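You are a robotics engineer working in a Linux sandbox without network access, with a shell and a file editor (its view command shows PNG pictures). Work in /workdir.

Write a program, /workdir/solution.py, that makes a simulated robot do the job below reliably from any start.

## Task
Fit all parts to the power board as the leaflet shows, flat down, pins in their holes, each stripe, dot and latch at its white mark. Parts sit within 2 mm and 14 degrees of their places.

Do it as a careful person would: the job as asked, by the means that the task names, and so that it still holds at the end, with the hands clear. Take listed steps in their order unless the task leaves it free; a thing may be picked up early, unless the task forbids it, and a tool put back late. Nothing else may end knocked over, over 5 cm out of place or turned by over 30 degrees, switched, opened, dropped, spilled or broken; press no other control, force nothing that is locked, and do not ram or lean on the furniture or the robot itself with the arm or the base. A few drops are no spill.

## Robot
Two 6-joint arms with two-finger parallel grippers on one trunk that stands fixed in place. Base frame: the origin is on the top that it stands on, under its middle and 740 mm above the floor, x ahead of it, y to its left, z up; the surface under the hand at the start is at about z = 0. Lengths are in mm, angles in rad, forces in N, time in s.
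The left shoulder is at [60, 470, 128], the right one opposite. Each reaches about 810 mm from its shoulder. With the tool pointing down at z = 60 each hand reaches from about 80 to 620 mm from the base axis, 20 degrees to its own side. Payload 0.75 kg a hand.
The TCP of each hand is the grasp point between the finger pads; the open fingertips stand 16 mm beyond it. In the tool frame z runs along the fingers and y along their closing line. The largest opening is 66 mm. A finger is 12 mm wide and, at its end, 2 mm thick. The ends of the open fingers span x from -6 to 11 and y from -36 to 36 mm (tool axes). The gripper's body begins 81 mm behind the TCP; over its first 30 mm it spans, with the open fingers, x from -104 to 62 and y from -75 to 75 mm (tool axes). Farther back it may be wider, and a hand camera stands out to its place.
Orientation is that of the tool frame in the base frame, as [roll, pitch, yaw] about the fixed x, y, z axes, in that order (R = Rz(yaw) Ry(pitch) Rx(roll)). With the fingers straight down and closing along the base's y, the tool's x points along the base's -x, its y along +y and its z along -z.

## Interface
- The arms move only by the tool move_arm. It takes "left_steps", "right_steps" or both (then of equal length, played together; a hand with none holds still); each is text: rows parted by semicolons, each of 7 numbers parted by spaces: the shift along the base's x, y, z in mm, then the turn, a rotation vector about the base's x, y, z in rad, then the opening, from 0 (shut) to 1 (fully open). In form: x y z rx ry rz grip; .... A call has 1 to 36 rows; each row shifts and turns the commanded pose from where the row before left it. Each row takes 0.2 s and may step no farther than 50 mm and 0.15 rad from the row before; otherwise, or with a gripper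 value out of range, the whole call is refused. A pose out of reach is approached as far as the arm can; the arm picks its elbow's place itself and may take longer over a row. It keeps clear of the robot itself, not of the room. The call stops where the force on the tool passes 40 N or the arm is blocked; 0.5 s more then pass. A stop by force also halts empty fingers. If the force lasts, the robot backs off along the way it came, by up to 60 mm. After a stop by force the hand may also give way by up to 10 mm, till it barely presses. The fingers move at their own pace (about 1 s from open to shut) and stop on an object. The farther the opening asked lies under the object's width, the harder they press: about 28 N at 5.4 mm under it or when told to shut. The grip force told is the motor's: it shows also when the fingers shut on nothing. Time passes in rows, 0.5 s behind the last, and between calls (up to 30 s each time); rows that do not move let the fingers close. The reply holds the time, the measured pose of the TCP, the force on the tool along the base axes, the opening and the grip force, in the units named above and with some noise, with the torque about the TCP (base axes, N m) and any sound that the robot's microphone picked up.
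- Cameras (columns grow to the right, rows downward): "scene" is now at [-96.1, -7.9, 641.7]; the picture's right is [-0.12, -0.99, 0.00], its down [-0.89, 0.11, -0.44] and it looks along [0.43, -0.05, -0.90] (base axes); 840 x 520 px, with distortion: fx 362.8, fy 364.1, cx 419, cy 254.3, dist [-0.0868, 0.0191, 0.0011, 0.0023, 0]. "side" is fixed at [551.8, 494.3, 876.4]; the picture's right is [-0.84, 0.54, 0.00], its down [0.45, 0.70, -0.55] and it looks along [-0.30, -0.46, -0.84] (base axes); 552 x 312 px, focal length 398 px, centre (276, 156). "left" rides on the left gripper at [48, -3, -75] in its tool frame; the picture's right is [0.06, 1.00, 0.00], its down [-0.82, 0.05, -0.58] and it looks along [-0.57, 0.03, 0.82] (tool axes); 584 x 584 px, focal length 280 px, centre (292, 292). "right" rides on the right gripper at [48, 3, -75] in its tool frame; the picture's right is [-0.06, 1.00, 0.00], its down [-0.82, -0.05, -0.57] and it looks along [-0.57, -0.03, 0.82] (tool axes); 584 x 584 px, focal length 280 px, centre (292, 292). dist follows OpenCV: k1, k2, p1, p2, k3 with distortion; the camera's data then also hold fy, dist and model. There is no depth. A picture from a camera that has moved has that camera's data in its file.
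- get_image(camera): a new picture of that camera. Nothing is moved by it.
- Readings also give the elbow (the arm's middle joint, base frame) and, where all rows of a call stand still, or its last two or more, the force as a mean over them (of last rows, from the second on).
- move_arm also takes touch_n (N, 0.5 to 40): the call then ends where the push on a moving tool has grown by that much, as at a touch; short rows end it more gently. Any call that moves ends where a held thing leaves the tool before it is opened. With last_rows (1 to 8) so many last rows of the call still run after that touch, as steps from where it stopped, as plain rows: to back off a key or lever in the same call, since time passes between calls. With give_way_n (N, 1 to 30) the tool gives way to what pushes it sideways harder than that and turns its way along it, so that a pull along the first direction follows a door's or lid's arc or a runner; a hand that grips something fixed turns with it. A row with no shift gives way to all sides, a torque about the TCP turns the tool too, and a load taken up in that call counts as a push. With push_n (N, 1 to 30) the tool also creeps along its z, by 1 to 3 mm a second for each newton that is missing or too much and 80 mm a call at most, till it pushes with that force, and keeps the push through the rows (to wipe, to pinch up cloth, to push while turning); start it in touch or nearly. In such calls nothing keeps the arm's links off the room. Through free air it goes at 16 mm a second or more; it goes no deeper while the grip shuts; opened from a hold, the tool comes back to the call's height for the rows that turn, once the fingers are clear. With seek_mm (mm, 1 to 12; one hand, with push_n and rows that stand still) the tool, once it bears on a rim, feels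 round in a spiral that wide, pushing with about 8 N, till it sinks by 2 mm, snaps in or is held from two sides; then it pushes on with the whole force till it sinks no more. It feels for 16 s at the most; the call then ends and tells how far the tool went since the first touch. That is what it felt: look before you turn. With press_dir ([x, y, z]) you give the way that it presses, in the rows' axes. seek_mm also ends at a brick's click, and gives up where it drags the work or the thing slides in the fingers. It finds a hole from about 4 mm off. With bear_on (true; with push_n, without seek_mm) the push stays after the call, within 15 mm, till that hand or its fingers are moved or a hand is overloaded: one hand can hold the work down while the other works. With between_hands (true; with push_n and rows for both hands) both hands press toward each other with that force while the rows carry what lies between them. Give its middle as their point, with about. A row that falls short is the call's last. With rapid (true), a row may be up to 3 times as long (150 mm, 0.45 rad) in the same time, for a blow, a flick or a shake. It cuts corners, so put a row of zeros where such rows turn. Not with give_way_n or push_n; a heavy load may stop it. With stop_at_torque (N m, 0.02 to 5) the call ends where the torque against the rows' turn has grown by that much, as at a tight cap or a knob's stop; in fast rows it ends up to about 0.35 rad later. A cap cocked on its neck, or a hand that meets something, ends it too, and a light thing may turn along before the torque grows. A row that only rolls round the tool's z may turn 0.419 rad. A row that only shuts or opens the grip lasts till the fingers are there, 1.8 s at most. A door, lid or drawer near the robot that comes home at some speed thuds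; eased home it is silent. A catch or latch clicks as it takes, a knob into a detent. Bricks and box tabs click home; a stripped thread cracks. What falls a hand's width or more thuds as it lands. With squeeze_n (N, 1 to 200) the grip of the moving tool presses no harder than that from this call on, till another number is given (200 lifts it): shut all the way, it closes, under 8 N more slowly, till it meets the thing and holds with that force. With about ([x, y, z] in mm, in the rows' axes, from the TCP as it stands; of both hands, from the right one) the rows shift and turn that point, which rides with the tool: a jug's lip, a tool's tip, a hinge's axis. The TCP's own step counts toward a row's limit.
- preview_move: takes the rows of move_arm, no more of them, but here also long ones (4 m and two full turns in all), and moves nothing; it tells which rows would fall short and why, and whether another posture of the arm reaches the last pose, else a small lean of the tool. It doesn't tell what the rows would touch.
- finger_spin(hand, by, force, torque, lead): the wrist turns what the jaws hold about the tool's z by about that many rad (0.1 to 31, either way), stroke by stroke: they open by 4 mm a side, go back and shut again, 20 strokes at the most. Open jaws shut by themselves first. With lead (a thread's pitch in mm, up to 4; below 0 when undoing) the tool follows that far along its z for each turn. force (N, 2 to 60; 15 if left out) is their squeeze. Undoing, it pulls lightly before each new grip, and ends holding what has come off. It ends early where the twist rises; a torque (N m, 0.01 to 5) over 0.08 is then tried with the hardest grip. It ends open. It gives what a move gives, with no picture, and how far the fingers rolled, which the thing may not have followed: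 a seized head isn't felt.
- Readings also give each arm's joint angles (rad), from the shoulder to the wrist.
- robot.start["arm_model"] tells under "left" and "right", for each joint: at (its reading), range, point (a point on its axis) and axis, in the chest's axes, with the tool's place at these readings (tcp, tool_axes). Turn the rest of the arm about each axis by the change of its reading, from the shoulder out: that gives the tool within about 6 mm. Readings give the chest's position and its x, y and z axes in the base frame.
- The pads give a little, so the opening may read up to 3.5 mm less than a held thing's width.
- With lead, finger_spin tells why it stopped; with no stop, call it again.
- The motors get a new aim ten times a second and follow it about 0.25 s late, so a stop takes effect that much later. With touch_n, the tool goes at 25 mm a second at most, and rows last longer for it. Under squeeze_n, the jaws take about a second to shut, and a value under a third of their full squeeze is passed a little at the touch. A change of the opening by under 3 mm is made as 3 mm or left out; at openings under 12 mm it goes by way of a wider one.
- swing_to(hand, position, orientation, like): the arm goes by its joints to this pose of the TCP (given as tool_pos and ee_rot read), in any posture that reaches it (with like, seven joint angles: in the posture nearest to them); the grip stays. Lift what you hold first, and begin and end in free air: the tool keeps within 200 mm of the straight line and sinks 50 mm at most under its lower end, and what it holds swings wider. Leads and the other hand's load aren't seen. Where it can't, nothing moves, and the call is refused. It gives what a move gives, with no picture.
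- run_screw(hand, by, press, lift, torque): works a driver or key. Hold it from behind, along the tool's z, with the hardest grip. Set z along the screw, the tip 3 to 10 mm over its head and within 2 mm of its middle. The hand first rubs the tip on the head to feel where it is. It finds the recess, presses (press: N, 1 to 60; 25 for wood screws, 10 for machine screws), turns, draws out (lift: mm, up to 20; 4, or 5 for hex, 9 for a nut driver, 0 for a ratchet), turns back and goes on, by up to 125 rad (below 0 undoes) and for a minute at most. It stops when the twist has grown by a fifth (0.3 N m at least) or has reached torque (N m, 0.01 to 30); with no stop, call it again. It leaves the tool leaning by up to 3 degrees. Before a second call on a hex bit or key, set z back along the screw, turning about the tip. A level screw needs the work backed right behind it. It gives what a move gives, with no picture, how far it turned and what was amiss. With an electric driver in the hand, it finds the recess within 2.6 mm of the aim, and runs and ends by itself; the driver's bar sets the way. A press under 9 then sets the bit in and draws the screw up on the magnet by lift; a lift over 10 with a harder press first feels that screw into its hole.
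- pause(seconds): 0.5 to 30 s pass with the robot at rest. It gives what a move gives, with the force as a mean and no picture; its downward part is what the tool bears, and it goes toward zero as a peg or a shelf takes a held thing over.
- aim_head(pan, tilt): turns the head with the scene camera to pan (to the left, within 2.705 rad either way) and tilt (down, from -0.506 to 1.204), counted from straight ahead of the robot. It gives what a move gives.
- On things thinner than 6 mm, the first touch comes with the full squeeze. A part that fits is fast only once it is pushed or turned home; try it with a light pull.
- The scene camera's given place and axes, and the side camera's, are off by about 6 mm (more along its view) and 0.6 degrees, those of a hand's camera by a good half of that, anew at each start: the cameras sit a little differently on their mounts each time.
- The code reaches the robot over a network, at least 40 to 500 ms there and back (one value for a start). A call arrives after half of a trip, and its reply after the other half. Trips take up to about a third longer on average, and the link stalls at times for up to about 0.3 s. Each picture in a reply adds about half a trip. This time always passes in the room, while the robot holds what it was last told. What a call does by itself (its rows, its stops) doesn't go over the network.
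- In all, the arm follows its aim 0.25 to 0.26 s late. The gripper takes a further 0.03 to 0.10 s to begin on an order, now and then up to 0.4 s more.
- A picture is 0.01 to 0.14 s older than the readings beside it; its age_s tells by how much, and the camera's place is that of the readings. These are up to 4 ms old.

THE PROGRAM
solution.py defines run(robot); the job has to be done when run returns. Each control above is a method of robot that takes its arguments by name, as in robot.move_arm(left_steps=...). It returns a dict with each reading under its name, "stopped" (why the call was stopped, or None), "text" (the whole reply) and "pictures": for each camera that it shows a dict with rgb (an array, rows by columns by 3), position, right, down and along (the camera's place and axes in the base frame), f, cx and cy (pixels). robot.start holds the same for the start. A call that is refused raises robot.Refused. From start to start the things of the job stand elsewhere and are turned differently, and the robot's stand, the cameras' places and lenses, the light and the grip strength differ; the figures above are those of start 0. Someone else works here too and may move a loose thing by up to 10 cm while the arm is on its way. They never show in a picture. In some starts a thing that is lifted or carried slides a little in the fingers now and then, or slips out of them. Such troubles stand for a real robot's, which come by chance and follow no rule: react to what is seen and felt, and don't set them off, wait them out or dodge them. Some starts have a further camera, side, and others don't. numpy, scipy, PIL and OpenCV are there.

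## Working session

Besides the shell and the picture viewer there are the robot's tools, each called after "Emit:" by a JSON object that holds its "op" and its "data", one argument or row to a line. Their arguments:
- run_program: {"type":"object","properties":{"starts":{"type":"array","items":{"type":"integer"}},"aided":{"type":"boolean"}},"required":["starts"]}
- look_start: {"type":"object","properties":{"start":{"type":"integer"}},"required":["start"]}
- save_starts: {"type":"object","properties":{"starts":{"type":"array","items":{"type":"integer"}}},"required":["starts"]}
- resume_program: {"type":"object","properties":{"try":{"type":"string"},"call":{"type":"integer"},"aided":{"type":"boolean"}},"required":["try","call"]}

Start 0 reads:
time_s: 0.0
left_tool_pos: [320.7, 151.3, 222.4]
left_ee_rot: [3.133, -0.007, -3.14]
left_wrist_force: [0.1, 0.5, 0.2]
left_torque: [0.03, -0.01, 0.04]
left_opening: 66.0
left_grip_force: 0.1
left_joint angles: [0.885, 0.185, 0.0, 1.351, 0.002, 1.616, 0.885]
left_elbow: [131.7, 382.2, 412.0]
right_tool_pos: [272.2, -99.7, 271.9]
right_ee_rot: [-3.133, -0.005, -3.14]
right_wrist_force: [0.3, 0.3, 0.3]
right_torque: [0.0, -0.03, 0.0]
right_opening: 66.0
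right_grip_force: 0.1
right_joint angles: [1.049, 0.271, 0.0, 1.063, 0.002, 1.819, 1.047]
right_elbow: [128.2, -351.1, 401.0]
chest position: [-0.1, -0.0, 128.0]
chest axes: [[1.0, 0.0, 0.0], [0.0, 1.0, 0.0], [0.0, 0.0, 1.0]]
head pan, tilt: [-0.122, 1.119]
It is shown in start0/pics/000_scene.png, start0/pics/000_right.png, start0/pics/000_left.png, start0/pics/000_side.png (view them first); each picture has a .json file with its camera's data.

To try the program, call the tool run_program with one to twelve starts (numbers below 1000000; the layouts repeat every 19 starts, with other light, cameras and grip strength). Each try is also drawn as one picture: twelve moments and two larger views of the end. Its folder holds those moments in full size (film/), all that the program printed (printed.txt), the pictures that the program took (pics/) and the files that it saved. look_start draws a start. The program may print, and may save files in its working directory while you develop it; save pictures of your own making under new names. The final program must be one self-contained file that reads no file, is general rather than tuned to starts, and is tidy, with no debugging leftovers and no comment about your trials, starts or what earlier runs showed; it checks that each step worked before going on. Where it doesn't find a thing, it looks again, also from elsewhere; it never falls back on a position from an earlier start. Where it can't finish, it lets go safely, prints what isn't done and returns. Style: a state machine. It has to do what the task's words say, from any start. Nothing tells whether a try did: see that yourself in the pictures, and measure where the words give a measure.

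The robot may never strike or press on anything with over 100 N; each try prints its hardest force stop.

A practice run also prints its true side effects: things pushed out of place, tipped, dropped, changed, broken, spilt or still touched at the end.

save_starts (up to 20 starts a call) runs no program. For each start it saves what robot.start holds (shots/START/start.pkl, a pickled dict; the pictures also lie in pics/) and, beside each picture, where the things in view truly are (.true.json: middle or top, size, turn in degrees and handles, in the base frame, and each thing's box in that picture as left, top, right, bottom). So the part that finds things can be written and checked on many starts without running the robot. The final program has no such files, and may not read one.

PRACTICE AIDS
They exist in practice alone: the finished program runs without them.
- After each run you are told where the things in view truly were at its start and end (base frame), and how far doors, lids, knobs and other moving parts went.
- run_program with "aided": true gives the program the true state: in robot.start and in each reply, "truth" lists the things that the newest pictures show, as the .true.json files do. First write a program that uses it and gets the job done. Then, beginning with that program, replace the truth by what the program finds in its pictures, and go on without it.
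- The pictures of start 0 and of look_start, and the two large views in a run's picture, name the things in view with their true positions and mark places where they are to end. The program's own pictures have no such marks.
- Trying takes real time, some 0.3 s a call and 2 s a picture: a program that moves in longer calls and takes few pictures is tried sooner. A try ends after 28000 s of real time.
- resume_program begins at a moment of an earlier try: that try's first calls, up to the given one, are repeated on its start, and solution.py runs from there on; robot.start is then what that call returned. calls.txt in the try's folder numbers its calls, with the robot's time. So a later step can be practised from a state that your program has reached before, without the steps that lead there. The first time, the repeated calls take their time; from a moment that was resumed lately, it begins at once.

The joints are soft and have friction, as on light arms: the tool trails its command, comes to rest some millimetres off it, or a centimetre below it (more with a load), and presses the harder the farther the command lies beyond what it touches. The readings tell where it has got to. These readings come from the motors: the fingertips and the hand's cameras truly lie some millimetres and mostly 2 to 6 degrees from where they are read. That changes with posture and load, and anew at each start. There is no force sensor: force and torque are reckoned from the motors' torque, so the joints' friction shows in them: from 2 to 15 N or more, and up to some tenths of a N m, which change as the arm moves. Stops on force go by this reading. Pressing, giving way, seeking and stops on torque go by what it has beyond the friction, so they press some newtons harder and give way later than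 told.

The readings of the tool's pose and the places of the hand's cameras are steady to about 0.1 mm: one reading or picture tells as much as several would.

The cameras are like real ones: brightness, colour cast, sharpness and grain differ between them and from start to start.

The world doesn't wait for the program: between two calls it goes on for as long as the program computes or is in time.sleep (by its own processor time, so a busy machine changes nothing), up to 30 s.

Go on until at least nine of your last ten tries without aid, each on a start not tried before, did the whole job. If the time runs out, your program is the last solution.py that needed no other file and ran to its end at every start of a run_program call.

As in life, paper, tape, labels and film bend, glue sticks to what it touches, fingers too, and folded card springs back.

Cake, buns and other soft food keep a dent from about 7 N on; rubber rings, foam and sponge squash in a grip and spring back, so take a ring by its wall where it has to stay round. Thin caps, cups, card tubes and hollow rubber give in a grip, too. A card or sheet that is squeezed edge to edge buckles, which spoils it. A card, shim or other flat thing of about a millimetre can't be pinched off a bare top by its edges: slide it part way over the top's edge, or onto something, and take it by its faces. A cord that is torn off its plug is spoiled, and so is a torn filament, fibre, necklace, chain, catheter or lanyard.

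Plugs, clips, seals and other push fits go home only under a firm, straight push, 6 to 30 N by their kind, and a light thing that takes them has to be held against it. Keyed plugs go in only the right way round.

```bash
cd /workdir && ls -laR . | head -50 && for f in start0/pics/*.json; do echo $f; cat $f; echo; done; nproc; free -g; python3 -c "import cv2, numpy, scipy, sys; print(cv2.__version__, numpy.__version__, scipy.__version__, sys.version)"
```

```text
.:
total 16
drwxr-xr-x  4 agent agent 4096 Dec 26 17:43 .
drwxr-xr-x 22 root  root  4096 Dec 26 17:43 ..
drwxr-xr-x  2 agent agent 4096 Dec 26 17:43 pics
drwxr-xr-x  3 agent agent 4096 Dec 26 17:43 start0

./pics:
total 8
drwxr-xr-x 2 agent agent 4096 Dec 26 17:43 .
drwxr-xr-x 4 agent agent 4096 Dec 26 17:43 ..

./start0:
total 12
drwxr-xr-x 3 agent agent 4096 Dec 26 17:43 .
drwxr-xr-x 4 agent agent 4096 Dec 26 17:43 ..
drwxr-xr-x 2 agent agent 4096 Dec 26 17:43 pics

./start0/pics:
total 1880
drwxr-xr-x 2 agent agent   4096 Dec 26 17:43 .
drwxr-xr-x 3 agent agent   4096 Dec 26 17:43 ..
-rw-r--r-- 1 agent agent    194 Jan  1  1970 000_left.json
-rw-r--r-- 1 agent agent 495794 Jan  1  1970 000_left.png
-rw-r--r-- 1 agent agent    197 Jan  1  1970 000_right.json
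-rw-r--r-- 1 agent agent 474879 Jan  1  1970 000_right.png
-rw-r--r-- 1 agent agent    272 Jan  1  1970 000_scene.json
-rw-r--r-- 1 agent agent 627999 Jan  1  1970 000_scene.png
-rw-r--r-- 1 agent agent    195 Jan  1  1970 000_side.json
-rw-r--r-- 1 agent agent 293518 Jan  1  1970 000_side.png
start0/pics/000_left.json
{"position": [273.2, 147.2, 298.2], "right": [-0.0623, 0.998, 0.0087], "down": [0.8209, 0.0463, 0.5692], "along": [0.5676, 0.0426, -0.8222], "f": 279.6, "cx": 292.0, "cy": 292.0, "age_s": 0.047}
start0/pics/000_right.json
{"position": [224.9, -96.7, 346.5], "right": [0.0561, 0.9984, -0.0092], "down": [0.8203, -0.0408, 0.5705], "along": [0.5692, -0.0396, -0.8213], "f": 279.6, "cx": 292.0, "cy": 292.0, "age_s": 0.028}
start0/pics/000_scene.json
{"position": [-96.1, -7.9, 641.7], "right": [-0.1224, -0.9925, 0.0], "down": [-0.8926, 0.1101, -0.4373], "along": [0.434, -0.0535, -0.8993], "f": 362.8, "cx": 419.0, "cy": 254.3, "fy": 364.1, "dist": [-0.0868, 0.0191, 0.0011, 0.0023, 0], "model": "radial", "age_s": 0.037}
start0/pics/000_side.json
{"position": [551.8, 494.3, 876.4], "right": [-0.8412, 0.5407, 0.0], "down": [0.4529, 0.7047, -0.5462], "along": [-0.2953, -0.4595, -0.8376], "f": 397.8, "cx": 276.0, "cy": 156.0, "age_s": 0.116}
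2
               total        used        free      shared  buff/cache   available
Mem:               3           0           3           0           0           3
Swap:              0           0           0
4.12.0 2.3.5 1.16.1 3.13.15 (main, Aug  5 2026, 12:25:43) [GCC 15.3.0]
```

View /workdir/start0/pics/000_scene.png

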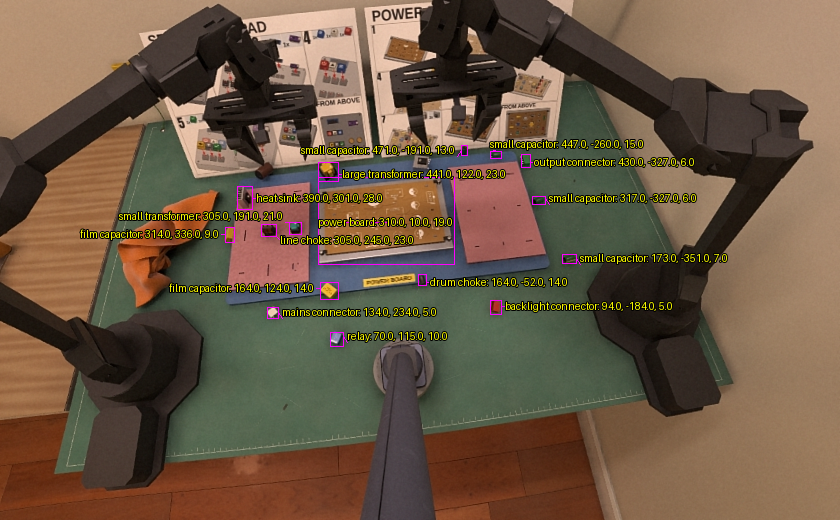

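View /workdir/start0/pics/000_right.png

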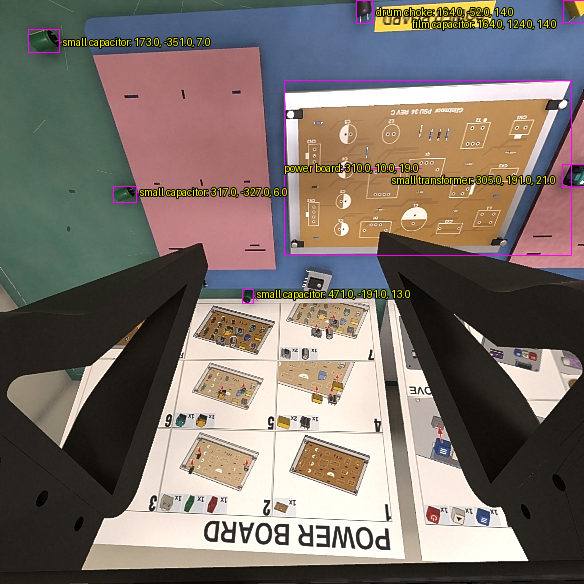

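View /workdir/start0/pics/000_left.png

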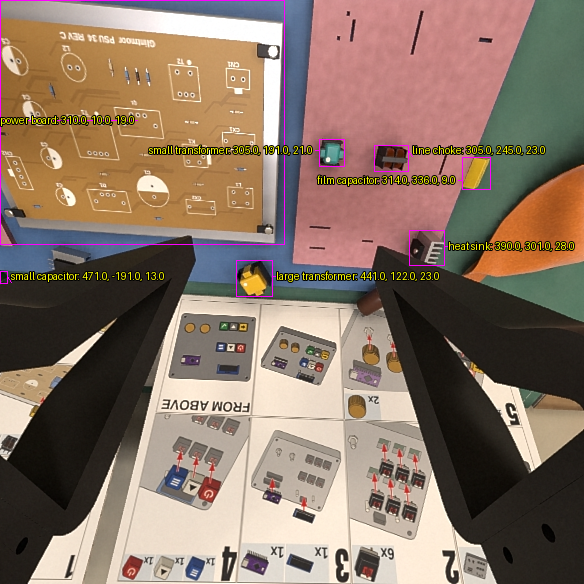

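View /workdir/start0/pics/000_side.png

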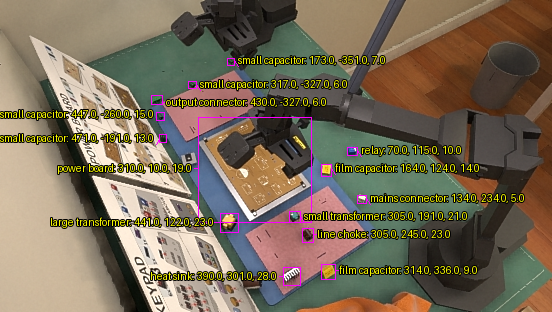

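Emit:
{"op": "save_starts", "data": {
  "starts": [0,1,2,3,4,5,6,7,8,9,10,11,12,13,14,15,16,17,18]
}}

```text
shots/0: start.pkl, pics/000_scene.true.json, pics/000_right.true.json, pics/000_left.true.json, pics/000_side.true.json
shots/1: start.pkl, pics/000_scene.true.json, pics/000_right.true.json, pics/000_left.true.json, pics/000_side.true.json
shots/2: start.pkl, pics/000_scene.true.json, pics/000_right.true.json, pics/000_left.true.json, pics/000_side.true.json
shots/3: start.pkl, pics/000_scene.true.json, pics/000_right.true.json, pics/000_left.true.json, pics/000_side.true.json
shots/4: start.pkl, pics/000_scene.true.json, pics/000_right.true.json, pics/000_left.true.json, pics/000_side.true.json
shots/5: start.pkl, pics/000_scene.true.json, pics/000_right.true.json, pics/000_left.true.json, pics/000_side.true.json
shots/6: start.pkl, pics/000_scene.true.json, pics/000_right.true.json, pics/000_left.true.json, pics/000_side.true.json
shots/7: start.pkl, pics/000_scene.true.json, pics/000_right.true.json, pics/000_left.true.json, pics/000_side.true.json
shots/8: start.pkl, pics/000_scene.true.json, pics/000_right.true.json, pics/000_left.true.json, pics/000_side.true.json
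shots/9: start.pkl, pics/000_scene.true.json, pics/000_right.true.json, pics/000_left.true.json, pics/000_side.true.json
shots/10: start.pkl, pics/000_scene.true.json, pics/000_right.true.json, pics/000_left.true.json, pics/000_side.true.json
shots/11: start.pkl, pics/000_scene.true.json, pics/000_right.true.json, pics/000_left.true.json, pics/000_side.true.json
shots/12: start.pkl, pics/000_scene.true.json, pics/000_right.true.json, pics/000_left.true.json, pics/000_side.true.json
shots/13: start.pkl, pics/000_scene.true.json, pics/000_right.true.json, pics/000_left.true.json, pics/000_side.true.json
shots/14: start.pkl, pics/000_scene.true.json, pics/000_right.true.json, pics/000_left.true.json, pics/000_side.true.json
shots/15: start.pkl, pics/000_scene.true.json, pics/000_right.true.json, pics/000_left.true.json, pics/000_side.true.json
shots/16: start.pkl, pics/000_scene.true.json, pics/000_right.true.json, pics/000_left.true.json, pics/000_side.true.json
shots/17: start.pkl, pics/000_scene.true.json, pics/000_right.true.json, pics/000_left.true.json, pics/000_side.true.json
shots/18: start.pkl, pics/000_scene.true.json, pics/000_right.true.json, pics/000_left.true.json, pics/000_side.true.json
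```

```bash
cd /workdir && ls -R shots/0 shots/1; cat shots/0/pics/000_scene.true.json; echo; python3 -c "
import pickle
s=pickle.load(open('shots/0/start.pkl','rb'))
for k,v in s.items():
    if k=='pictures':
        for c,p in v.items(): print(c,{a:(b.shape if a=='rgb' else b) for a,b in p.items()})
    else: print(k,':',v)
"
```

```text
shots/0:
pics
start.pkl

shots/0/pics:
000_left.json
000_left.png
000_left.true.json
000_right.json
000_right.png
000_right.true.json
000_scene.json
000_scene.png
000_scene.true.json
000_side.json
000_side.png
000_side.true.json

shots/1:
pics
start.pkl

shots/1/pics:
000_left.json
000_left.png
000_left.true.json
000_right.json
000_right.png
000_right.true.json
000_scene.json
000_scene.png
000_scene.true.json
000_side.json
000_side.png
000_side.true.json
{"time_s": 0.0, "things": [{"name": "power board", "centre": [310.0, 10.0, 19.0], "size": [268.0, 178.0, 21.0], "yaw": -90.0, "tilt": 0, "foot_top_z": [8.0, 29.0], "box": [318, 177, 454, 264]}, {"name": "mains connector", "centre": [134.0, 234.0, 5.0], "size": [16.0, 12.0, 18.0], "yaw": -56.0, "tilt": 70, "foot_top_z": [-4.0, 14.0], "box": [267, 307, 278, 318]}, {"name": "output connector", "centre": [430.0, -327.0, 6.0], "size": [26.0, 12.0, 18.0], "yaw": 178.0, "tilt": 90, "foot_top_z": [0.0, 12.0], "box": [521, 154, 530, 167]}, {"name": "backlight connector", "centre": [94.0, -184.0, 5.0], "size": [20.0, 12.0, 18.0], "yaw": -18.0, "tilt": 70, "foot_top_z": [-4.0, 14.0], "box": [490, 300, 501, 314]}, {"name": "relay", "centre": [70.0, 115.0, 10.0], "size": [19.0, 16.0, 20.0], "yaw": -26.0, "tilt": 0, "foot_top_z": [0.0, 20.0], "box": [330, 332, 343, 346]}, {"name": "drum choke", "centre": [164.0, -52.0, 14.0], "size": [13.0, 13.0, 20.0], "yaw": -81.0, "tilt": 90, "foot_top_z": [7.0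, 22.0], "box": [418, 274, 426, 285]}, {"name": "film capacitor", "centre": [164.0, 124.0, 14.0], "size": [26.0, 11.0, 24.0], "yaw": -134.0, "tilt": 90, "foot_top_z": [8.0, 19.0], "box": [320, 282, 338, 299]}, {"name": "film capacitor", "centre": [314.0, 336.0, 9.0], "size": [26.0, 11.0, 24.0], "yaw": -1.0, "tilt": 40, "foot_top_z": [-3.0, 22.0], "box": [225, 227, 234, 242]}, {"name": "line choke", "centre": [305.0, 245.0, 23.0], "size": [22.0, 17.0, 26.0], "yaw": -90.0, "tilt": 0, "foot_top_z": [10.0, 36.0], "box": [261, 224, 276, 236]}, {"name": "small transformer", "centre": [305.0, 191.0, 21.0], "size": [20.0, 20.0, 22.0], "yaw": 90.0, "tilt": 0, "foot_top_z": [10.0, 32.0], "box": [289, 222, 301, 234]}, {"name": "large transformer", "centre": [441.0, 122.0, 23.0], "size": [32.0, 30.0, 30.0], "yaw": 29.0, "tilt": 0, "foot_top_z": [8.0, 39.0], "box": [318, 162, 338, 181]}, {"name": "small capacitor", "centre": [173.0, -351.0, 7.0], "size": [13.0, 13.0, 26.0], "yaw": 9.0, "tilt": 90, "foot_top_z": [0.0, 13.0], "box": [562, 254, 576, 263]}, {"name": "small capacitor", "centre": [471.0, -191.0, 13.0], "size": [13.0, 13.0, 26.0], "yaw": 84.0, "tilt": 180, "foot_top_z": [0.0, 26.0], "box": [461, 145, 467, 155]}, {"name": "small capacitor", "centre": [447.0, -260.0, 15.0], "size": [13.0, 13.0, 26.0], "yaw": 3.0, "tilt": 90, "foot_top_z": [5.0, 24.0], "box": [490, 151, 501, 158]}, {"name": "small capacitor", "centre": [317.0, -327.0, 6.0], "size": [13.0, 13.0, 26.0], "yaw": -163.0, "tilt": 90, "foot_top_z": [-3.0, 15.0], "box": [532, 196, 545, 204]}, {"name": "heat sink", "centre": [390.0, 301.0, 28.0], "size": [34.0, 17.0, 37.0], "yaw": 0.0, "tilt": 0, "foot_top_z": [10.0, 46.0], "box": [237, 186, 252, 209]}]}
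stopped : None
text : time_s: 0.0
left_tool_pos: [320.7, 151.3, 222.4]
left_ee_rot: [3.133, -0.007, -3.14]
left_wrist_force: [0.1, 0.5, 0.2]
left_torque: [0.03, -0.01, 0.04]
left_opening: 66.0
left_grip_force: 0.1
left_joint angles: [0.885, 0.185, 0.0, 1.351, 0.002, 1.616, 0.885]
left_elbow: [131.7, 382.2, 412.0]
right_tool_pos: [272.2, -99.7, 271.9]
right_ee_rot: [-3.133, -0.005, -3.14]
right_wrist_force: [0.3, 0.3, 0.3]
right_torque: [0.0, -0.03, 0.0]
right_opening: 66.0
right_grip_force: 0.1
right_joint angles: [1.049, 0.271, 0.0, 1.063, 0.002, 1.819, 1.047]
right_elbow: [128.2, -351.1, 401.0]
chest position: [-0.1, -0.0, 128.0]
chest axes: [[1.0, 0.0, 0.0], [0.0, 1.0, 0.0], [0.0, 0.0, 1.0]]
head pan, tilt: [-0.122, 1.119]
time_s : 0.0
left_tool_pos : [320.7, 151.3, 222.4]
left_ee_rot : [3.133, -0.007, -3.14]
left_wrist_force : [0.1, 0.5, 0.2]
left_torque : [0.03, -0.01, 0.04]
left_opening : 66.0
left_grip_force : 0.1
left_joint angles : [0.885, 0.185, 0.0, 1.351, 0.002, 1.616, 0.885]
left_elbow : [131.7, 382.2, 412.0]
right_tool_pos : [272.2, -99.7, 271.9]
right_ee_rot : [-3.133, -0.005, -3.14]
right_wrist_force : [0.3, 0.3, 0.3]
right_torque : [0.0, -0.03, 0.0]
right_opening : 66.0
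right_grip_force : 0.1
right_joint angles : [1.049, 0.271, 0.0, 1.063, 0.002, 1.819, 1.047]
right_elbow : [128.2, -351.1, 401.0]
chest position : [-0.1, -0.0, 128.0]
chest axes : [[1.0, 0.0, 0.0], [0.0, 1.0, 0.0], [0.0, 0.0, 1.0]]
head pan, tilt : [-0.122, 1.119]
scene {'position': array([-96.1,  -7.9, 641.7]), 'right': array([-0.1224, -0.9925,  0.    ]), 'down': array([-0.8926,  0.1101, -0.4373]), 'along': array([ 0.434 , -0.0535, -0.8993]), 'f': 362.8, 'cx': 419.0, 'cy': 254.3, 'fy': 364.1, 'dist': array([-0.0868,  0.0191,  0.0011,  0.0023,  0.    ]), 'model': 'radial', 'age_s': 0.037, 'rgb': (520, 840, 3)}
right {'position': array([224.9, -96.7, 346.5]), 'right': array([ 0.0561,  0.9984, -0.0092]), 'down': array([ 0.8203, -0.0408,  0.5705]), 'along': array([ 0.5692, -0.0396, -0.8213]), 'f': 279.6, 'cx': 292.0, 'cy': 292.0, 'age_s': 0.028, 'rgb': (584, 584, 3)}
left {'position': array([273.2, 147.2, 298.2]), 'right': array([-0.0623,  0.998 ,  0.0087]), 'down': array([0.8209, 0.0463, 0.5692]), 'along': array([ 0.5676,  0.0426, -0.8222]), 'f': 279.6, 'cx': 292.0, 'cy': 292.0, 'age_s': 0.047, 'rgb': (584, 584, 3)}
side {'position': array([551.8, 494.3, 876.4]), 'right': array([-0.8412,  0.5407,  0.    ]), 'down': array([ 0.4529,  0.7047, -0.5462]), 'along': array([-0.2953, -0.4595, -0.8376]), 'f': 397.8, 'cx': 276.0, 'cy': 156.0, 'age_s': 0.116, 'rgb': (312, 552, 3)}
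arm_model : {'left': {'at': [0.88506, 0.18535, 0.0, 1.35106, 0.00105, 1.61617, 0.88558], 'range': [[-3.05433, 3.05433], [-1.81514, 1.22173], [0.0, 0.0], [0.03491, 3.10669], [-3.05433, 3.05433], [-1.8326, 2.19911], [-3.05433, 3.05433]], 'point': [[60.0, 470.0, -48.0], [60.0, 470.0, 0.0], [60.0, 470.0, 0.0], [132.1, 381.9, 283.9], [258.7, 227.2, 290.8], [321.9, 149.9, 294.2], [321.1, 150.7, 189.5]], 'axis': [[0.0, 0.0, -1.0], [0.7739, 0.6333, 0.0], [0.0, 0.0, 0.0], [0.7739, 0.6333, 0.0], [-0.6329, 0.7735, -0.0344], [0.774, 0.6332, -0.001], [0.0077, -0.0079, 0.9999]], 'slides': [False, False, False, False, False, False, False], 'tcp': [320.5, 151.4, 94.5], 'tool_axes': [[-1.0, -0.0013, 0.0069], [-0.0012, 1.0, 0.0079], [-0.0069, 0.0079, -0.9999]]}, 'right': {'at': [1.04982, 0.27018, 0.0, 1.06343, 0.00105, 1.81951, 1.04685], 'range': [[-3.05433, 3.05433], [-1.81514, 1.22173], [0.0, 0.0], [0.03491, 3.10669], [-3.05433, 3.05433], [-1.8326, 2.19911], [-3.05433, 3.05433]], 'point': [[60.0, -470.0, -48.0], [60.0, -470.0, 0.0], [60.0, -470.0, 0.0], [128.4, -350.8, 273.3], [225.2, -182.2, 320.2], [273.6, -97.9, 343.7], [272.9, -98.9, 239.0]], 'axis': [[0.0, 0.0, 1.0], [-0.8673, 0.4978, 0.0], [0.0, 0.0, 0.0], [-0.8673, 0.4978, 0.0], [0.4839, 0.843, 0.2349], [-0.8674, 0.4976, 0.0011], [-0.0067, -0.0095, -0.9999]], 'slides': [False, False, False, False, False, False, False], 'tcp': [272.3, -99.8, 144.0], 'tool_axes': [[-1.0, -0.0024, 0.0059], [-0.0025, 1.0, -0.0095], [-0.0059, -0.0095, -0.9999]]}}
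```

```bash
cd /workdir && mkdir -p tmp && python3 -c "
import cv2, numpy as np, pickle, os
for g in range(0,19,4):
    ims=[]
    for s in range(g,min(g+4,19)):
        st=pickle.load(open(f'shots/{s}/start.pkl','rb'))
        im=st['pictures']['scene']['rgb'][:,:,::-1].copy()
        print(s,im.shape,list(st['pictures']),[st['pictures'][k]['rgb'].shape for k in st['pictures']], st['pictures']['left']['f'],st['pictures']['right']['f'], st['pictures']['scene']['position'], st['head pan, tilt'], st['chest position'])
        cv2.putText(im,str(s),(5,30),0,1,(0,255,255),2)
        ims.append(cv2.resize(im,(840,520)))
    while len(ims)<4: ims.append(np.zeros_like(ims[0]))
    cv2.imwrite(f'tmp/sc{g}.png',np.vstack([np.hstack(ims[:2]),np.hstack(ims[2:])]))
"
```

```text
0 (520, 840, 3) ['scene', 'right', 'left', 'side'] [(520, 840, 3), (584, 584, 3), (584, 584, 3), (312, 552, 3)] 279.6 279.6 [-96.1  -7.9 641.7] [-0.122, 1.119] [-0.1, -0.0, 128.0]
1 (520, 840, 3) ['scene', 'right', 'left', 'side'] [(520, 840, 3), (584, 584, 3), (584, 584, 3), (312, 552, 3)] 279.6 279.6 [-89.9 -24.5 651.4] [-0.337, 0.979] [-0.1, -0.1, 128.1]
2 (520, 840, 3) ['scene', 'right', 'left', 'side'] [(520, 840, 3), (584, 584, 3), (584, 584, 3), (312, 552, 3)] 279.6 279.6 [-81.6  -7.2 656.8] [-0.091, 0.908] [-0.1, -0.1, 127.8]
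3 (520, 840, 3) ['scene', 'right', 'left', 'side'] [(520, 840, 3), (584, 584, 3), (584, 584, 3), (312, 552, 3)] 279.6 279.6 [-102.1   -3.4  636.7] [-0.058, 1.201] [-0.0, 0.1, 127.9]
4 (520, 840, 3) ['scene', 'right', 'left', 'side'] [(520, 840, 3), (584, 584, 3), (584, 584, 3), (312, 552, 3)] 279.6 279.6 [-86.7  -5.5 650.7] [-0.075, 0.99] [0.1, 0.0, 128.0]
5 (520, 840, 3) ['scene', 'right', 'left', 'side'] [(520, 840, 3), (584, 584, 3), (584, 584, 3), (312, 552, 3)] 279.6 279.6 [-100.3  -11.8  638.8] [-0.195, 1.164] [-0.1, -0.1, 127.9]
6 (520, 840, 3) ['scene', 'right', 'left', 'side'] [(520, 840, 3), (584, 584, 3), (584, 584, 3), (312, 552, 3)] 279.6 279.6 [-88.7 -11.5 649.2] [-0.161, 1.009] [-0.2, -0.0, 127.9]
7 (520, 840, 3) ['scene', 'right', 'left', 'side'] [(520, 840, 3), (584, 584, 3), (584, 584, 3), (312, 552, 3)] 279.6 279.6 [-90.2 -18.1 649. ] [-0.253, 1.012] [-0.0, 0.3, 128.1]
8 (520, 840, 3) ['scene', 'right', 'left', 'side'] [(520, 840, 3), (584, 584, 3), (584, 584, 3), (312, 552, 3)] 279.6 279.6 [-96.9  -6.7 641. ] [-0.106, 1.129] [0.2, -0.1, 127.9]
9 (520, 840, 3) ['scene', 'right', 'left', 'side'] [(520, 840, 3), (584, 584, 3), (584, 584, 3), (312, 552, 3)] 279.6 279.6 [-100.6  -15.2  639.2] [-0.251, 1.159] [0.0, 0.1, 127.8]
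10 (520, 840, 3) ['scene', 'right', 'left', 'side'] [(520, 840, 3), (584, 584, 3), (584, 584, 3), (312, 552, 3)] 279.6 279.6 [-92.6   3.  644.4] [0.045, 1.077] [-0.0, -0.0, 128.1]
11 (520, 840, 3) ['scene', 'right', 'left', 'side'] [(520, 840, 3), (584, 584, 3), (584, 584, 3), (312, 552, 3)] 279.6 279.6 [-94.9  -2.6 642.4] [-0.038, 1.108] [-0.1, -0.0, 128.1]
12 (520, 840, 3) ['scene', 'right', 'left', 'side'] [(520, 840, 3), (584, 584, 3), (584, 584, 3), (312, 552, 3)] 279.6 279.6 [-90.4 -18.6 649. ] [-0.262, 1.011] [0.1, 0.0, 128.0]
13 (520, 840, 3) ['scene', 'right', 'left', 'side'] [(520, 840, 3), (584, 584, 3), (584, 584, 3), (312, 552, 3)] 279.6 279.6 [-88.7   1.1 648.2] [0.016, 1.023] [0.1, 0.0, 127.8]
14 (520, 840, 3) ['scene', 'right', 'left', 'side'] [(520, 840, 3), (584, 584, 3), (584, 584, 3), (312, 552, 3)] 279.6 279.6 [-93.1   3.1 644. ] [0.047, 1.084] [-0.1, 0.1, 128.0]
15 (520, 840, 3) ['scene', 'right', 'left', 'side'] [(520, 840, 3), (584, 584, 3), (584, 584, 3), (312, 552, 3)] 279.6 279.6 [-102.5   -7.7  636.7] [-0.133, 1.201] [-0.0, 0.2, 128.1]
16 (520, 840, 3) ['scene', 'right', 'left', 'side'] [(520, 840, 3), (584, 584, 3), (584, 584, 3), (312, 552, 3)] 279.6 279.6 [-87.5  -2.7 649.6] [-0.038, 1.004] [0.0, 0.1, 127.9]
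17 (520, 840, 3) ['scene', 'right', 'left', 'side'] [(520, 840, 3), (584, 584, 3), (584, 584, 3), (312, 552, 3)] 279.6 279.6 [-100.6   15.3  639.3] [0.253, 1.157] [-0.0, -0.1, 127.9]
18 (520, 840, 3) ['scene', 'right', 'left', 'side'] [(520, 840, 3), (584, 584, 3), (584, 584, 3), (312, 552, 3)] 279.6 279.6 [-93.4  14.  645.1] [0.209, 1.068] [0.0, -0.2, 128.0]
```

View /workdir/tmp/sc0.png

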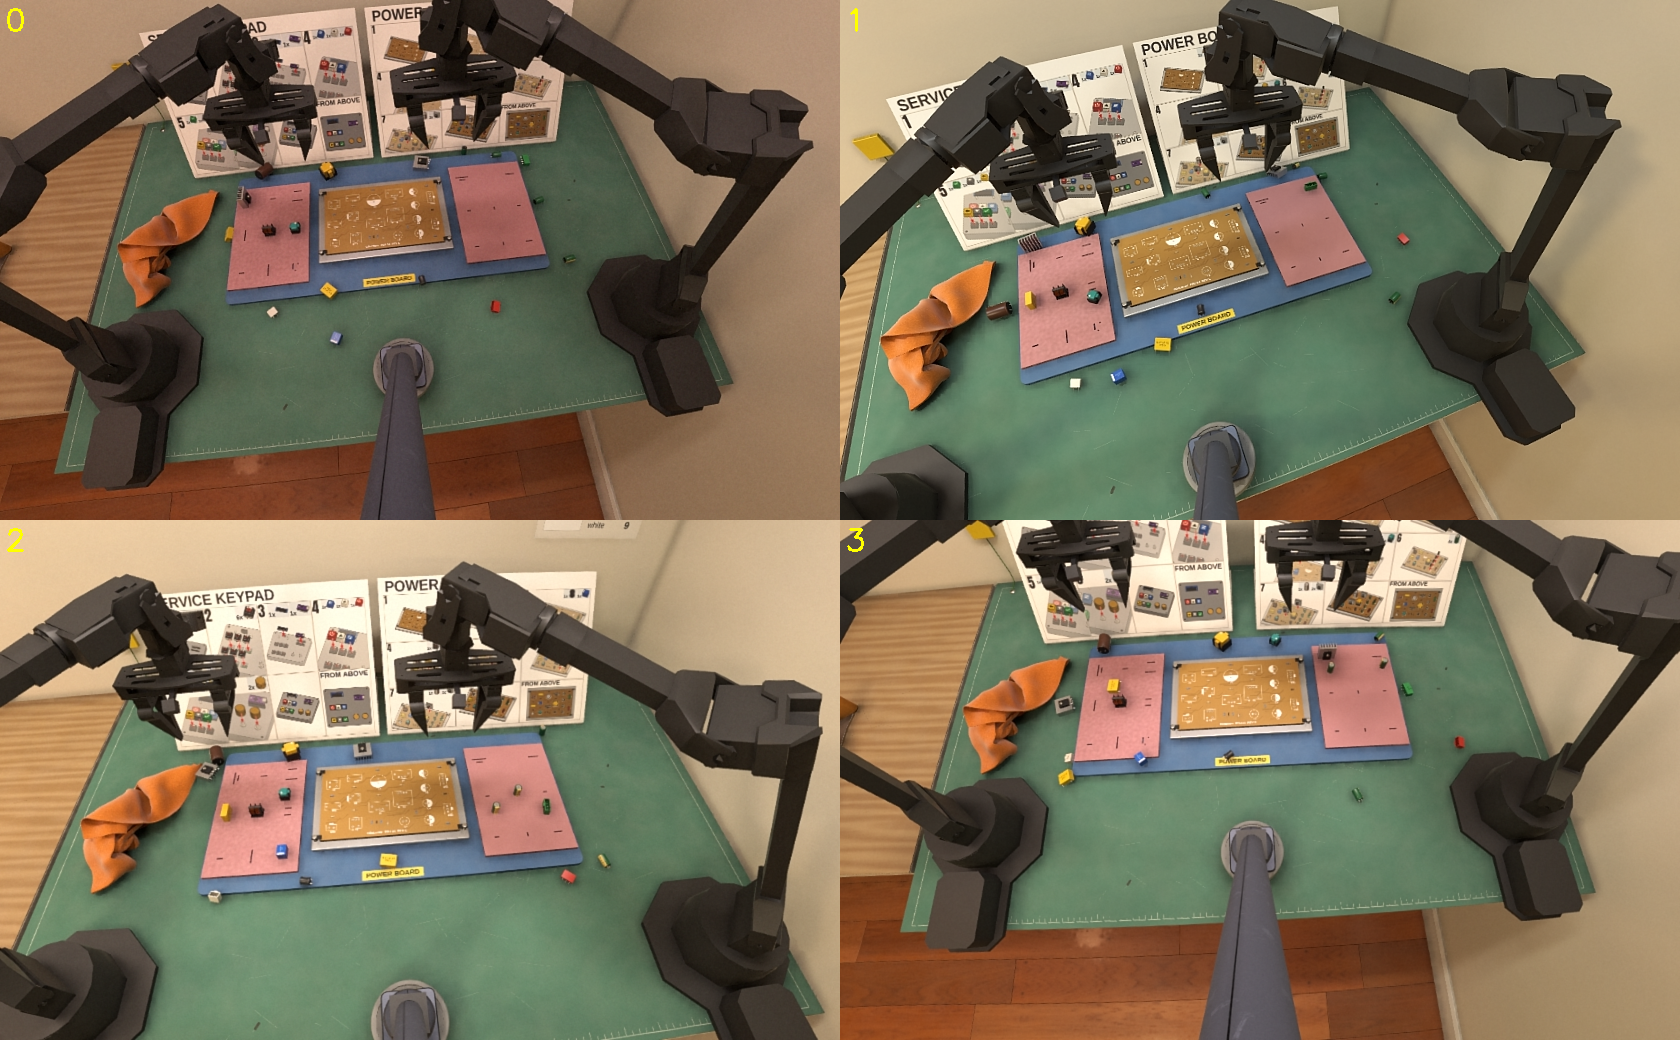

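View /workdir/tmp/sc4.png

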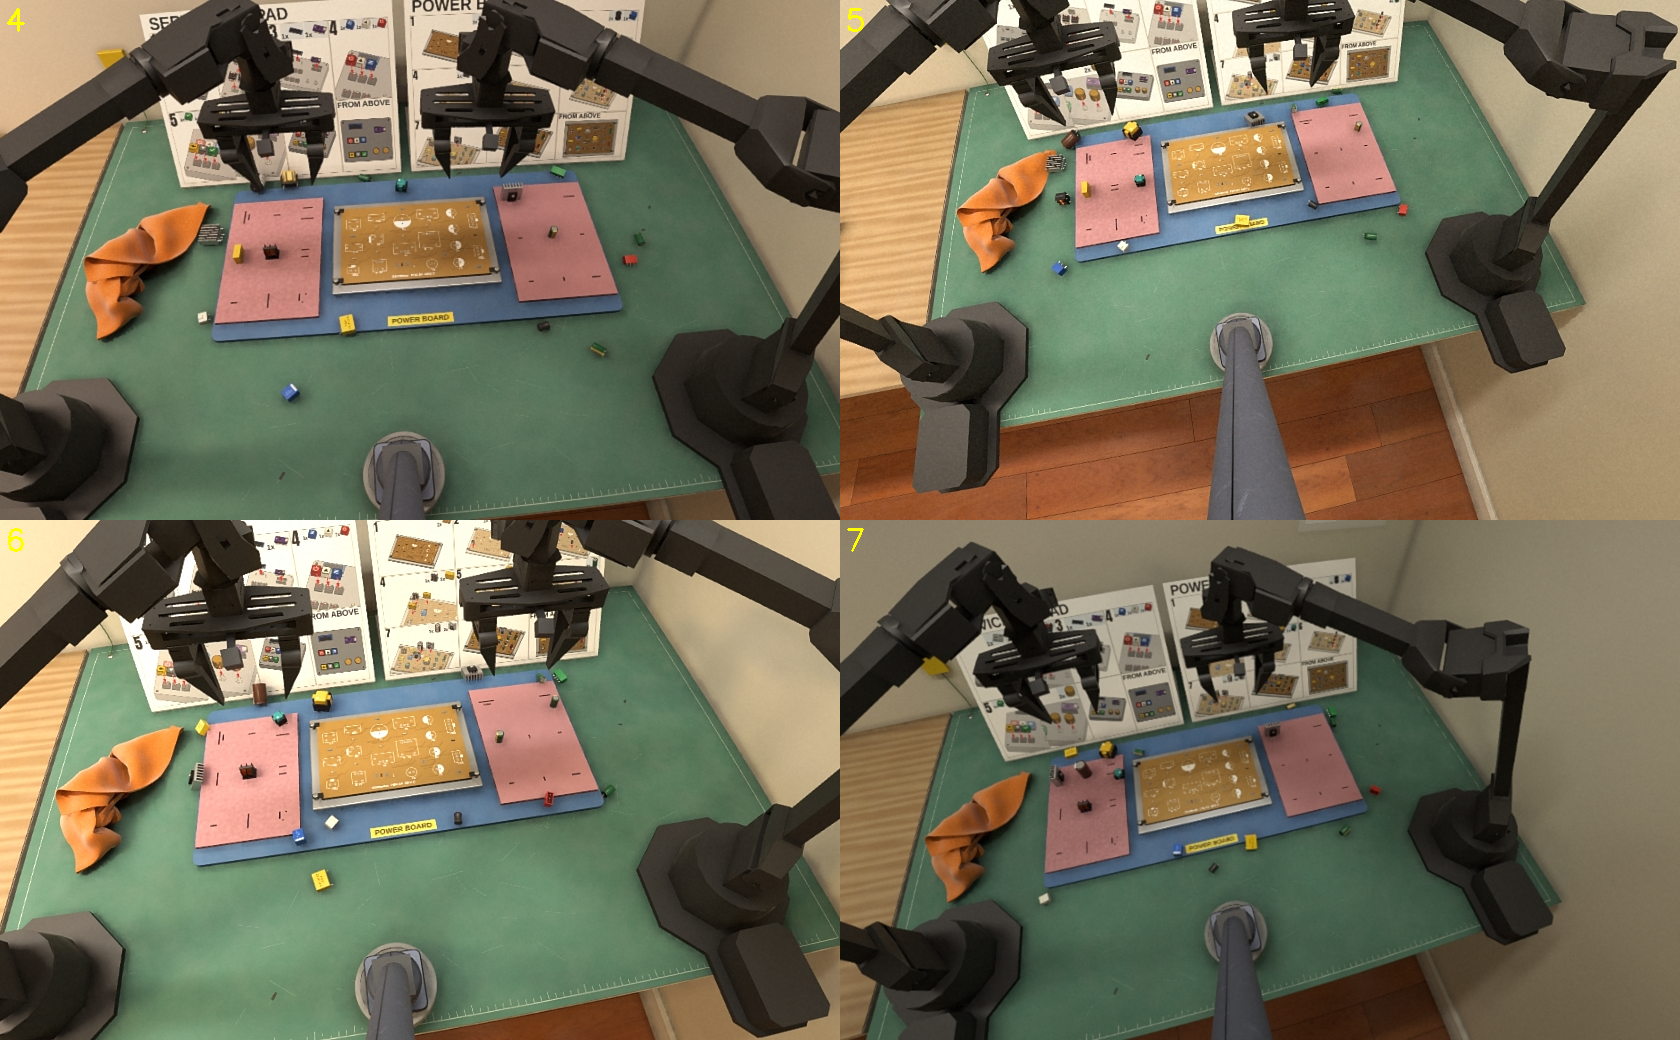

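```bash
cd /workdir && cat > tmp/tab.py <<'E'
import json,glob,collections
allp=collections.defaultdict(list)
for s in range(19):
    d={}
    for f in glob.glob(f'shots/{s}/pics/*.true.json'):
        for t in json.load(open(f))['things']:
            d[(t['name'],tuple(t['centre']))]=t
    print(s,len(d),end='; ')
    for k,t in d.items(): allp[t['name']].append((s,t))
print()
for n,l in allp.items():
    print(n,l[0][1]['size'],set(k for _,t in l for k in t))
    print('  '+' | '.join(f"{s}:{int(t['centre'][0])},{int(t['centre'][1])},{int(t['centre'][2])} y{int(t['yaw'])} t{t['tilt']}" for s,t in l))
E
python3 tmp/tab.py
```

```text
0 16; 1 16; 2 16; 3 16; 4 16; 5 16; 6 16; 7 16; 8 16; 9 16; 10 16; 11 16; 12 16; 13 16; 14 16; 15 16; 16 16; 17 16; 18 16; 
power board [268.0, 178.0, 21.0] {'box', 'yaw', 'centre', 'name', 'size', 'foot_top_z', 'tilt'}
  0:310,10,19 y-90 t0 | 1:360,-40,19 y-90 t0 | 2:360,10,19 y-90 t0 | 3:310,10,19 y-90 t0 | 4:360,-40,19 y-90 t0 | 5:360,-40,19 y-90 t0 | 6:360,-40,19 y-90 t0 | 7:310,10,19 y-90 t0 | 8:253,-42,19 y-159 t0 | 9:310,10,19 y-90 t0 | 10:310,10,19 y-90 t0 | 11:360,-40,19 y-90 t0 | 12:360,-40,19 y-90 t0 | 13:360,-40,19 y-90 t0 | 14:360,-40,19 y-90 t0 | 15:310,10,19 y-90 t0 | 16:360,-40,19 y-90 t0 | 17:265,16,19 y-22 t0 | 18:310,10,19 y-90 t0
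mains connector [16.0, 12.0, 18.0] {'box', 'yaw', 'centre', 'name', 'size', 'foot_top_z', 'tilt'}
  0:134,234,5 y-56 t70 | 1:185,190,5 y-109 t70 | 2:204,296,8 y-104 t17 | 3:196,336,8 y179 t105 | 4:252,295,6 y-166 t90 | 5:223,183,14 y-135 t90 | 6:245,66,13 y-43 t70 | 7:142,327,6 y107 t90 | 8:155,126,7 y93 t96 | 9:202,356,9 y0 t180 | 10:130,87,6 y80 t90 | 11:118,158,5 y-74 t70 | 12:158,118,5 y34 t70 | 13:218,197,13 y149 t70 | 14:200,254,8 y65 t90 | 15:115,285,5 y80 t70 | 16:239,139,19 y177 t0 | 17:236,186,19 y-180 t0 | 18:221,299,18 y-90 t0
output connector [26.0, 12.0, 18.0] {'yaw', 'centre', 'name', 'size', 'foot_top_z', 'tilt'}
  0:430,-327,6 y178 t90 | 1:441,-329,18 y-90 t0 | 2:318,-269,19 y-11 t0 | 3:312,-328,6 y11 t90 | 4:498,-323,13 y-124 t70 | 5:492,-270,13 y106 t70 | 6:488,-375,5 y-166 t70 | 7:429,-329,6 y-5 t90 | 8:324,-379,6 y17 t90 | 9:471,-290,9 y-73 t180 | 10:447,-238,13 y-172 t70 | 11:499,-310,13 y127 t70 | 12:485,-382,13 y128 t90 | 13:486,-383,6 y0 t90 | 14:491,-369,5 y-179 t70 | 15:446,-217,13 y136 t70 | 16:490,-335,13 y77 t70 | 17:334,-316,7 y174 t95 | 18:453,-226,13 y-159 t70
backlight connector [20.0, 12.0, 18.0] {'yaw', 'centre', 'name', 'size', 'foot_top_z', 'tilt'}
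  0:94,-184,5 y-18 t70 | 1:261,-451,5 y-168 t70 | 2:188,-274,5 y-131 t70 | 3:188,-410,5 y-10 t70 | 4:299,-399,5 y-90 t70 | 5:196,-355,5 y150 t70 | 6:230,-267,18 y-24 t10 | 7:203,-342,5 y47 t70 | 8:222,-409,5 y8 t70 | 9:125,-336,5 y50 t70 | 10:172,-242,14 y-82 t90 | 11:293,-415,5 y-4 t70 | 12:194,-311,9 y119 t180 | 13:299,-404,5 y-6 t70 | 14:273,-425,5 y-140 t70 | 15:230,-366,5 y120 t70 | 16:303,-400,5 y-27 t70 | 17:175,-341,5 y15 t70 | 18:60,-253,5 y-67 t70
relay [19.0, 16.0, 20.0] {'box', 'yaw', 'centre', 'name', 'size', 'foot_top_z', 'tilt'}
  0:70,115,10 y-26 t0 | 1:173,120,10 y-78 t0 | 2:270,191,20 y0 t0 | 3:180,195,20 y35 t0 | 4:121,151,10 y130 t0 | 5:204,307,8 y43 t90 | 6:227,115,18 y12 t0 | 7:169,73,18 y-14 t0 | 8:50,79,10 y26 t0 | 9:98,258,10 y-8 t0 | 10:143,239,10 y8 t90 | 11:197,209,10 y-5 t90 | 12:247,42,18 y114 t0 | 13:177,80,10 y43 t0 | 14:223,-3,18 y128 t0 | 15:82,136,10 y-62 t0 | 16:151,76,10 y161 t0 | 17:117,216,10 y107 t0 | 18:194,150,18 y-89 t0
drum choke [13.0, 13.0, 20.0] {'box', 'yaw', 'centre', 'name', 'size', 'foot_top_z', 'tilt'}
  0:164,-52,14 y-81 t90 | 1:240,-36,15 y-97 t90 | 2:218,148,14 y170 t90 | 3:180,36,14 y37 t90 | 4:195,-227,7 y-165 t90 | 5:238,-181,14 y-45 t90 | 6:225,-124,14 y81 t90 | 7:126,14,7 y-141 t90 | 8:145,-220,6 y-87 t90 | 9:82,-107,7 y25 t90 | 10:207,-38,14 y-117 t90 | 11:157,-165,7 y-156 t90 | 12:219,-242,14 y2 t90 | 13:173,-188,7 y5 t90 | 14:230,-120,14 y-127 t90 | 15:173,-105,14 y-12 t90 | 16:198,41,6 y173 t90 | 17:220,-171,20 y-90 t0 | 18:199,40,15 y-45 t90
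film capacitor [26.0, 11.0, 24.0] {'box', 'yaw', 'centre', 'name', 'size', 'foot_top_z', 'tilt'}
  0:164,124,14 y-134 t90 | 0:314,336,9 y-1 t40 | 1:202,41,10 y71 t65 | 1:355,249,22 y0 t0 | 2:240,16,14 y80 t90 | 2:355,299,22 y0 t0 | 3:154,338,10 y107 t90 | 3:343,260,20 y177 t90 | 4:219,73,14 y9 t90 | 4:355,249,22 y0 t0 | 5:227,-42,14 y73 t90 | 5:355,249,22 y0 t0 | 6:161,87,6 y-166 t90 | 6:468,286,13 y30 t61 | 7:156,-61,12 y-9 t94 | 7:460,281,14 y-84 t90 | 8:153,273,11 y0 t90 | 8:390,301,12 y-174 t180 | 9:165,16,14 y-17 t90 | 9:305,299,22 y0 t0 | 10:108,-12,6 y30 t90 | 10:450,291,14 y-146 t90 | 11:194,168,9 y41 t80 | 11:309,272,20 y93 t90 | 12:164,177,6 y-72 t90 | 12:510,220,14 y-97 t90 | 13:203,281,11 y-128 t119 | 13:319,300,12 y-166 t180 | 14:240,-56,14 y12 t90 | 14:473,285,13 y-86 t90 | 15:212,344,10 y-115 t90 | 15:428,348,12 y169 t180 | 16:243,-94,14 y150 t90 | 16:355,249,22 y0 t0 | 17:176,286,14 y-77 t93 | 17:305,299,22 y0 t0 | 18:98,212,6 y-146 t90 | 18:446,255,14 y5 t90
line choke [22.0, 17.0, 26.0] {'box', 'yaw', 'centre', 'name', 'size', 'foot_top_z', 'tilt'}
  0:305,245,23 y-90 t0 | 1:355,195,23 y-90 t0 | 2:355,245,23 y-90 t0 | 3:305,245,23 y-90 t0 | 4:355,195,23 y-90 t0 | 5:353,301,11 y-86 t90 | 6:355,195,23 y-90 t0 | 7:305,245,23 y-90 t0 | 8:470,259,12 y94 t61 | 9:305,245,23 y-90 t0 | 10:305,245,23 y-90 t0 | 11:355,195,23 y-90 t0 | 12:298,301,8 y16 t91 | 13:355,195,23 y-90 t0 | 14:421,195,23 y-46 t0 | 15:350,359,8 y-170 t91 | 16:362,305,8 y9 t91 | 17:305,245,23 y-90 t0 | 18:305,245,23 y-90 t0
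small transformer [20.0, 20.0, 22.0] {'box', 'yaw', 'centre', 'name', 'size', 'foot_top_z', 'tilt'}
  0:305,191,21 y90 t0 | 1:326,138,21 y-123 t0 | 2:388,197,21 y-90 t1 | 3:438,-69,19 y-34 t0 | 4:484,-28,19 y166 t0 | 5:355,141,21 y90 t0 | 6:458,145,21 y-54 t0 | 7:366,172,21 y-1 t0 | 8:453,128,19 y-13 t0 | 9:305,191,21 y90 t0 | 10:427,68,19 y-88 t0 | 11:429,137,21 y-110 t0 | 12:520,33,11 y121 t95 | 13:483,152,20 y-56 t5 | 14:483,42,19 y46 t0 | 15:448,52,19 y7 t0 | 16:478,-32,19 y-128 t0 | 17:470,73,10 y0 t80 | 18:471,39,13 y101 t89
large transformer [32.0, 30.0, 30.0] {'box', 'yaw', 'centre', 'name', 'size', 'foot_top_z', 'tilt'}
  0:441,122,23 y29 t0 | 1:490,138,24 y146 t3 | 2:488,194,24 y108 t3 | 3:438,42,23 y135 t0 | 4:517,178,20 y30 t59 | 5:482,149,25 y-42 t0 | 6:484,68,23 y-105 t0 | 7:432,194,25 y160 t0 | 8:390,141,25 y-90 t0 | 9:437,181,25 y-47 t0 | 10:390,191,25 y-90 t0 | 11:517,24,20 y152 t61 | 12:477,140,25 y-158 t0 | 13:491,89,23 y71 t0 | 14:440,141,25 y-90 t0 | 15:435,134,23 y139 t0 | 16:479,-94,23 y87 t0 | 17:390,191,25 y-90 t0 | 18:446,209,23 y-107 t0
small capacitor [13.0, 13.0, 26.0] {'box', 'yaw', 'centre', 'name', 'size', 'foot_top_z', 'tilt'}
  0:173,-351,7 y9 t90 | 0:471,-191,13 y84 t180 | 0:447,-260,15 y3 t90 | 0:317,-327,6 y-163 t90 | 1:152,-369,7 y24 t90 | 1:499,-116,14 y103 t90 | 1:471,-369,8 y-180 t97 | 1:515,-325,12 y66 t120 | 2:209,-346,7 y-77 t90 | 2:321,-178,23 y0 t0 | 2:355,-225,22 y0 t0 | 2:506,-316,13 y-175 t4 | 3:94,-193,7 y110 t90 | 3:357,-175,23 y-174 t0 | 3:443,-291,14 y45 t90 | 3:364,-284,23 y-106 t0 | 4:150,-301,7 y-38 t90 | 4:520,37,6 y151 t90 | 4:355,-275,22 y0 t0 | 4:343,-431,7 y92 t90 | 5:155,-273,7 y163 t90 | 5:482,-203,17 y77 t68 | 5:524,-319,6 y176 t90 | 5:398,-323,23 y-45 t0 | 6:234,-371,6 y30 t90 | 6:355,-221,22 y-90 t0 | 6:481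,-333,17 y83 t65 | 6:414,-336,23 y-180 t0 | 7:133,-244,7 y29 t90 | 7:420,130,15 y-30 t90 | 7:393,-321,7 y83 t90 | 7:468,-237,6 y16 t90 | 8:94,-291,7 y17 t90 | 8:451,-16,14 y-108 t90 | 8:281,-366,11 y172 t35 | 8:470,-323,10 y-140 t76 | 9:228,-327,6 y-1 t90 | 9:421,-76,14 y-139 t90 | 9:305,-225,22 y0 t0 | 9:268,-315,12 y169 t16 | 10:253,-387,7 y-141 t90 | 10:443,-67,14 y-52 t90 | 10:342,-269,23 y-180 t0 | 10:381,-270,23 y-143 t0 | 11:227,-265,17 y-89 t68 | 11:474,-173,14 y-8 t90 | 11:318,-333,23 y0 t0 | 11:483,-388,7 y168 t90 | 12:267,-410,7 y-45 t90 | 12:465,-107,14 y-154 t90 | 12:360,-369,8 y-178 t95 | 12:526,-316,7 y179 t90 | 13:222,-418,7 y-43 t90 | 13:401,-207,23 y180 t0 | 13:322,-275,23 y31 t0 | 13:499,-259,14 y131 t90 | 14:188,-347,6 y87 t90 | 14:413,-226,23 y-151 t0 | 14:369,-323,23 y135 t0 | 14:441,-383,7 y22 t90 | 15:152,-309,6 y-150 t90 | 15:473,97,6 y-13 t90 | 15:369,-333,7 y168 t90 | 15:270,-283,23 y0 t0 | 16:180,-265,7 y7 t90 | 16:355,-221,22 y-90 t0 | 16:436,-376,7 y92 t90 | 16:519,-277,8 y-90 t96 | 17:168,-270,14 y30 t90 | 17:305,-171,22 y-90 t0 | 17:388,-224,23 y0 t0 | 17:255,-270,23 y-37 t0 | 18:91,-216,7 y20 t90 | 18:474,-183,7 y0 t90 | 18:442,-292,14 y91 t90 | 18:278,-325,6 y175 t90
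heat sink [34.0, 17.0, 37.0] {'box', 'yaw', 'centre', 'name', 'size', 'foot_top_z', 'tilt'}
  0:390,301,28 y0 t0 | 1:484,244,27 y103 t5 | 2:466,361,9 y-24 t90 | 3:314,364,9 y16 t90 | 4:410,308,9 y179 t90 | 5:445,320,9 y173 t90 | 6:362,285,16 y-180 t32 | 7:390,301,28 y0 t0 | 8:354,306,9 y-20 t90 | 9:390,302,28 y0 t0 | 10:404,358,9 y-159 t90 | 11:440,251,28 y0 t0 | 12:401,310,9 y24 t90 | 13:438,304,9 y48 t90 | 14:440,252,28 y0 t0 | 15:459,256,17 y-152 t90 | 16:440,251,28 y0 t0 | 17:456,306,17 y-92 t90 | 18:463,318,16 y-88 t116
```

Emit:
{"op": "look_start", "data": {
  "start": 2
}}

```text
time_s: 0.0
left_tool_pos: [369.2, 266.2, 223.4]
left_ee_rot: [3.135, -0.009, 3.14]
left_wrist_force: [-0.3, -0.4, 0.0]
left_torque: [-0.01, 0.01, 0.0]
left_opening: 66.1
left_grip_force: 0.1
left_joint angles: [0.583, 0.044, 0.0, 1.534, 0.0, 1.574, 0.581]
left_elbow: [119.9, 430.0, 425.0]
right_tool_pos: [343.3, -87.6, 221.5]
right_ee_rot: [-3.131, -0.009, -3.14]
right_wrist_force: [0.7, 0.7, -0.1]
right_torque: [-0.01, 0.0, 0.05]
right_opening: 66.1
right_grip_force: 0.1
right_joint angles: [0.934, 0.443, 0.0, 0.969, 0.0, 1.744, 0.93]
right_elbow: [169.1, -323.0, 374.1]
chest position: [-0.1, -0.1, 127.8]
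chest axes: [[1.0, 0.0, 0.0], [0.0, 1.0, 0.0], [0.0, 0.0, 1.0]]
head pan, tilt: [-0.091, 0.908]
pictures: runs/002_start2/pics/000_scene.png, runs/002_start2/pics/000_right.png, runs/002_start2/pics/000_left.png, runs/002_start2/pics/000_side.png
```

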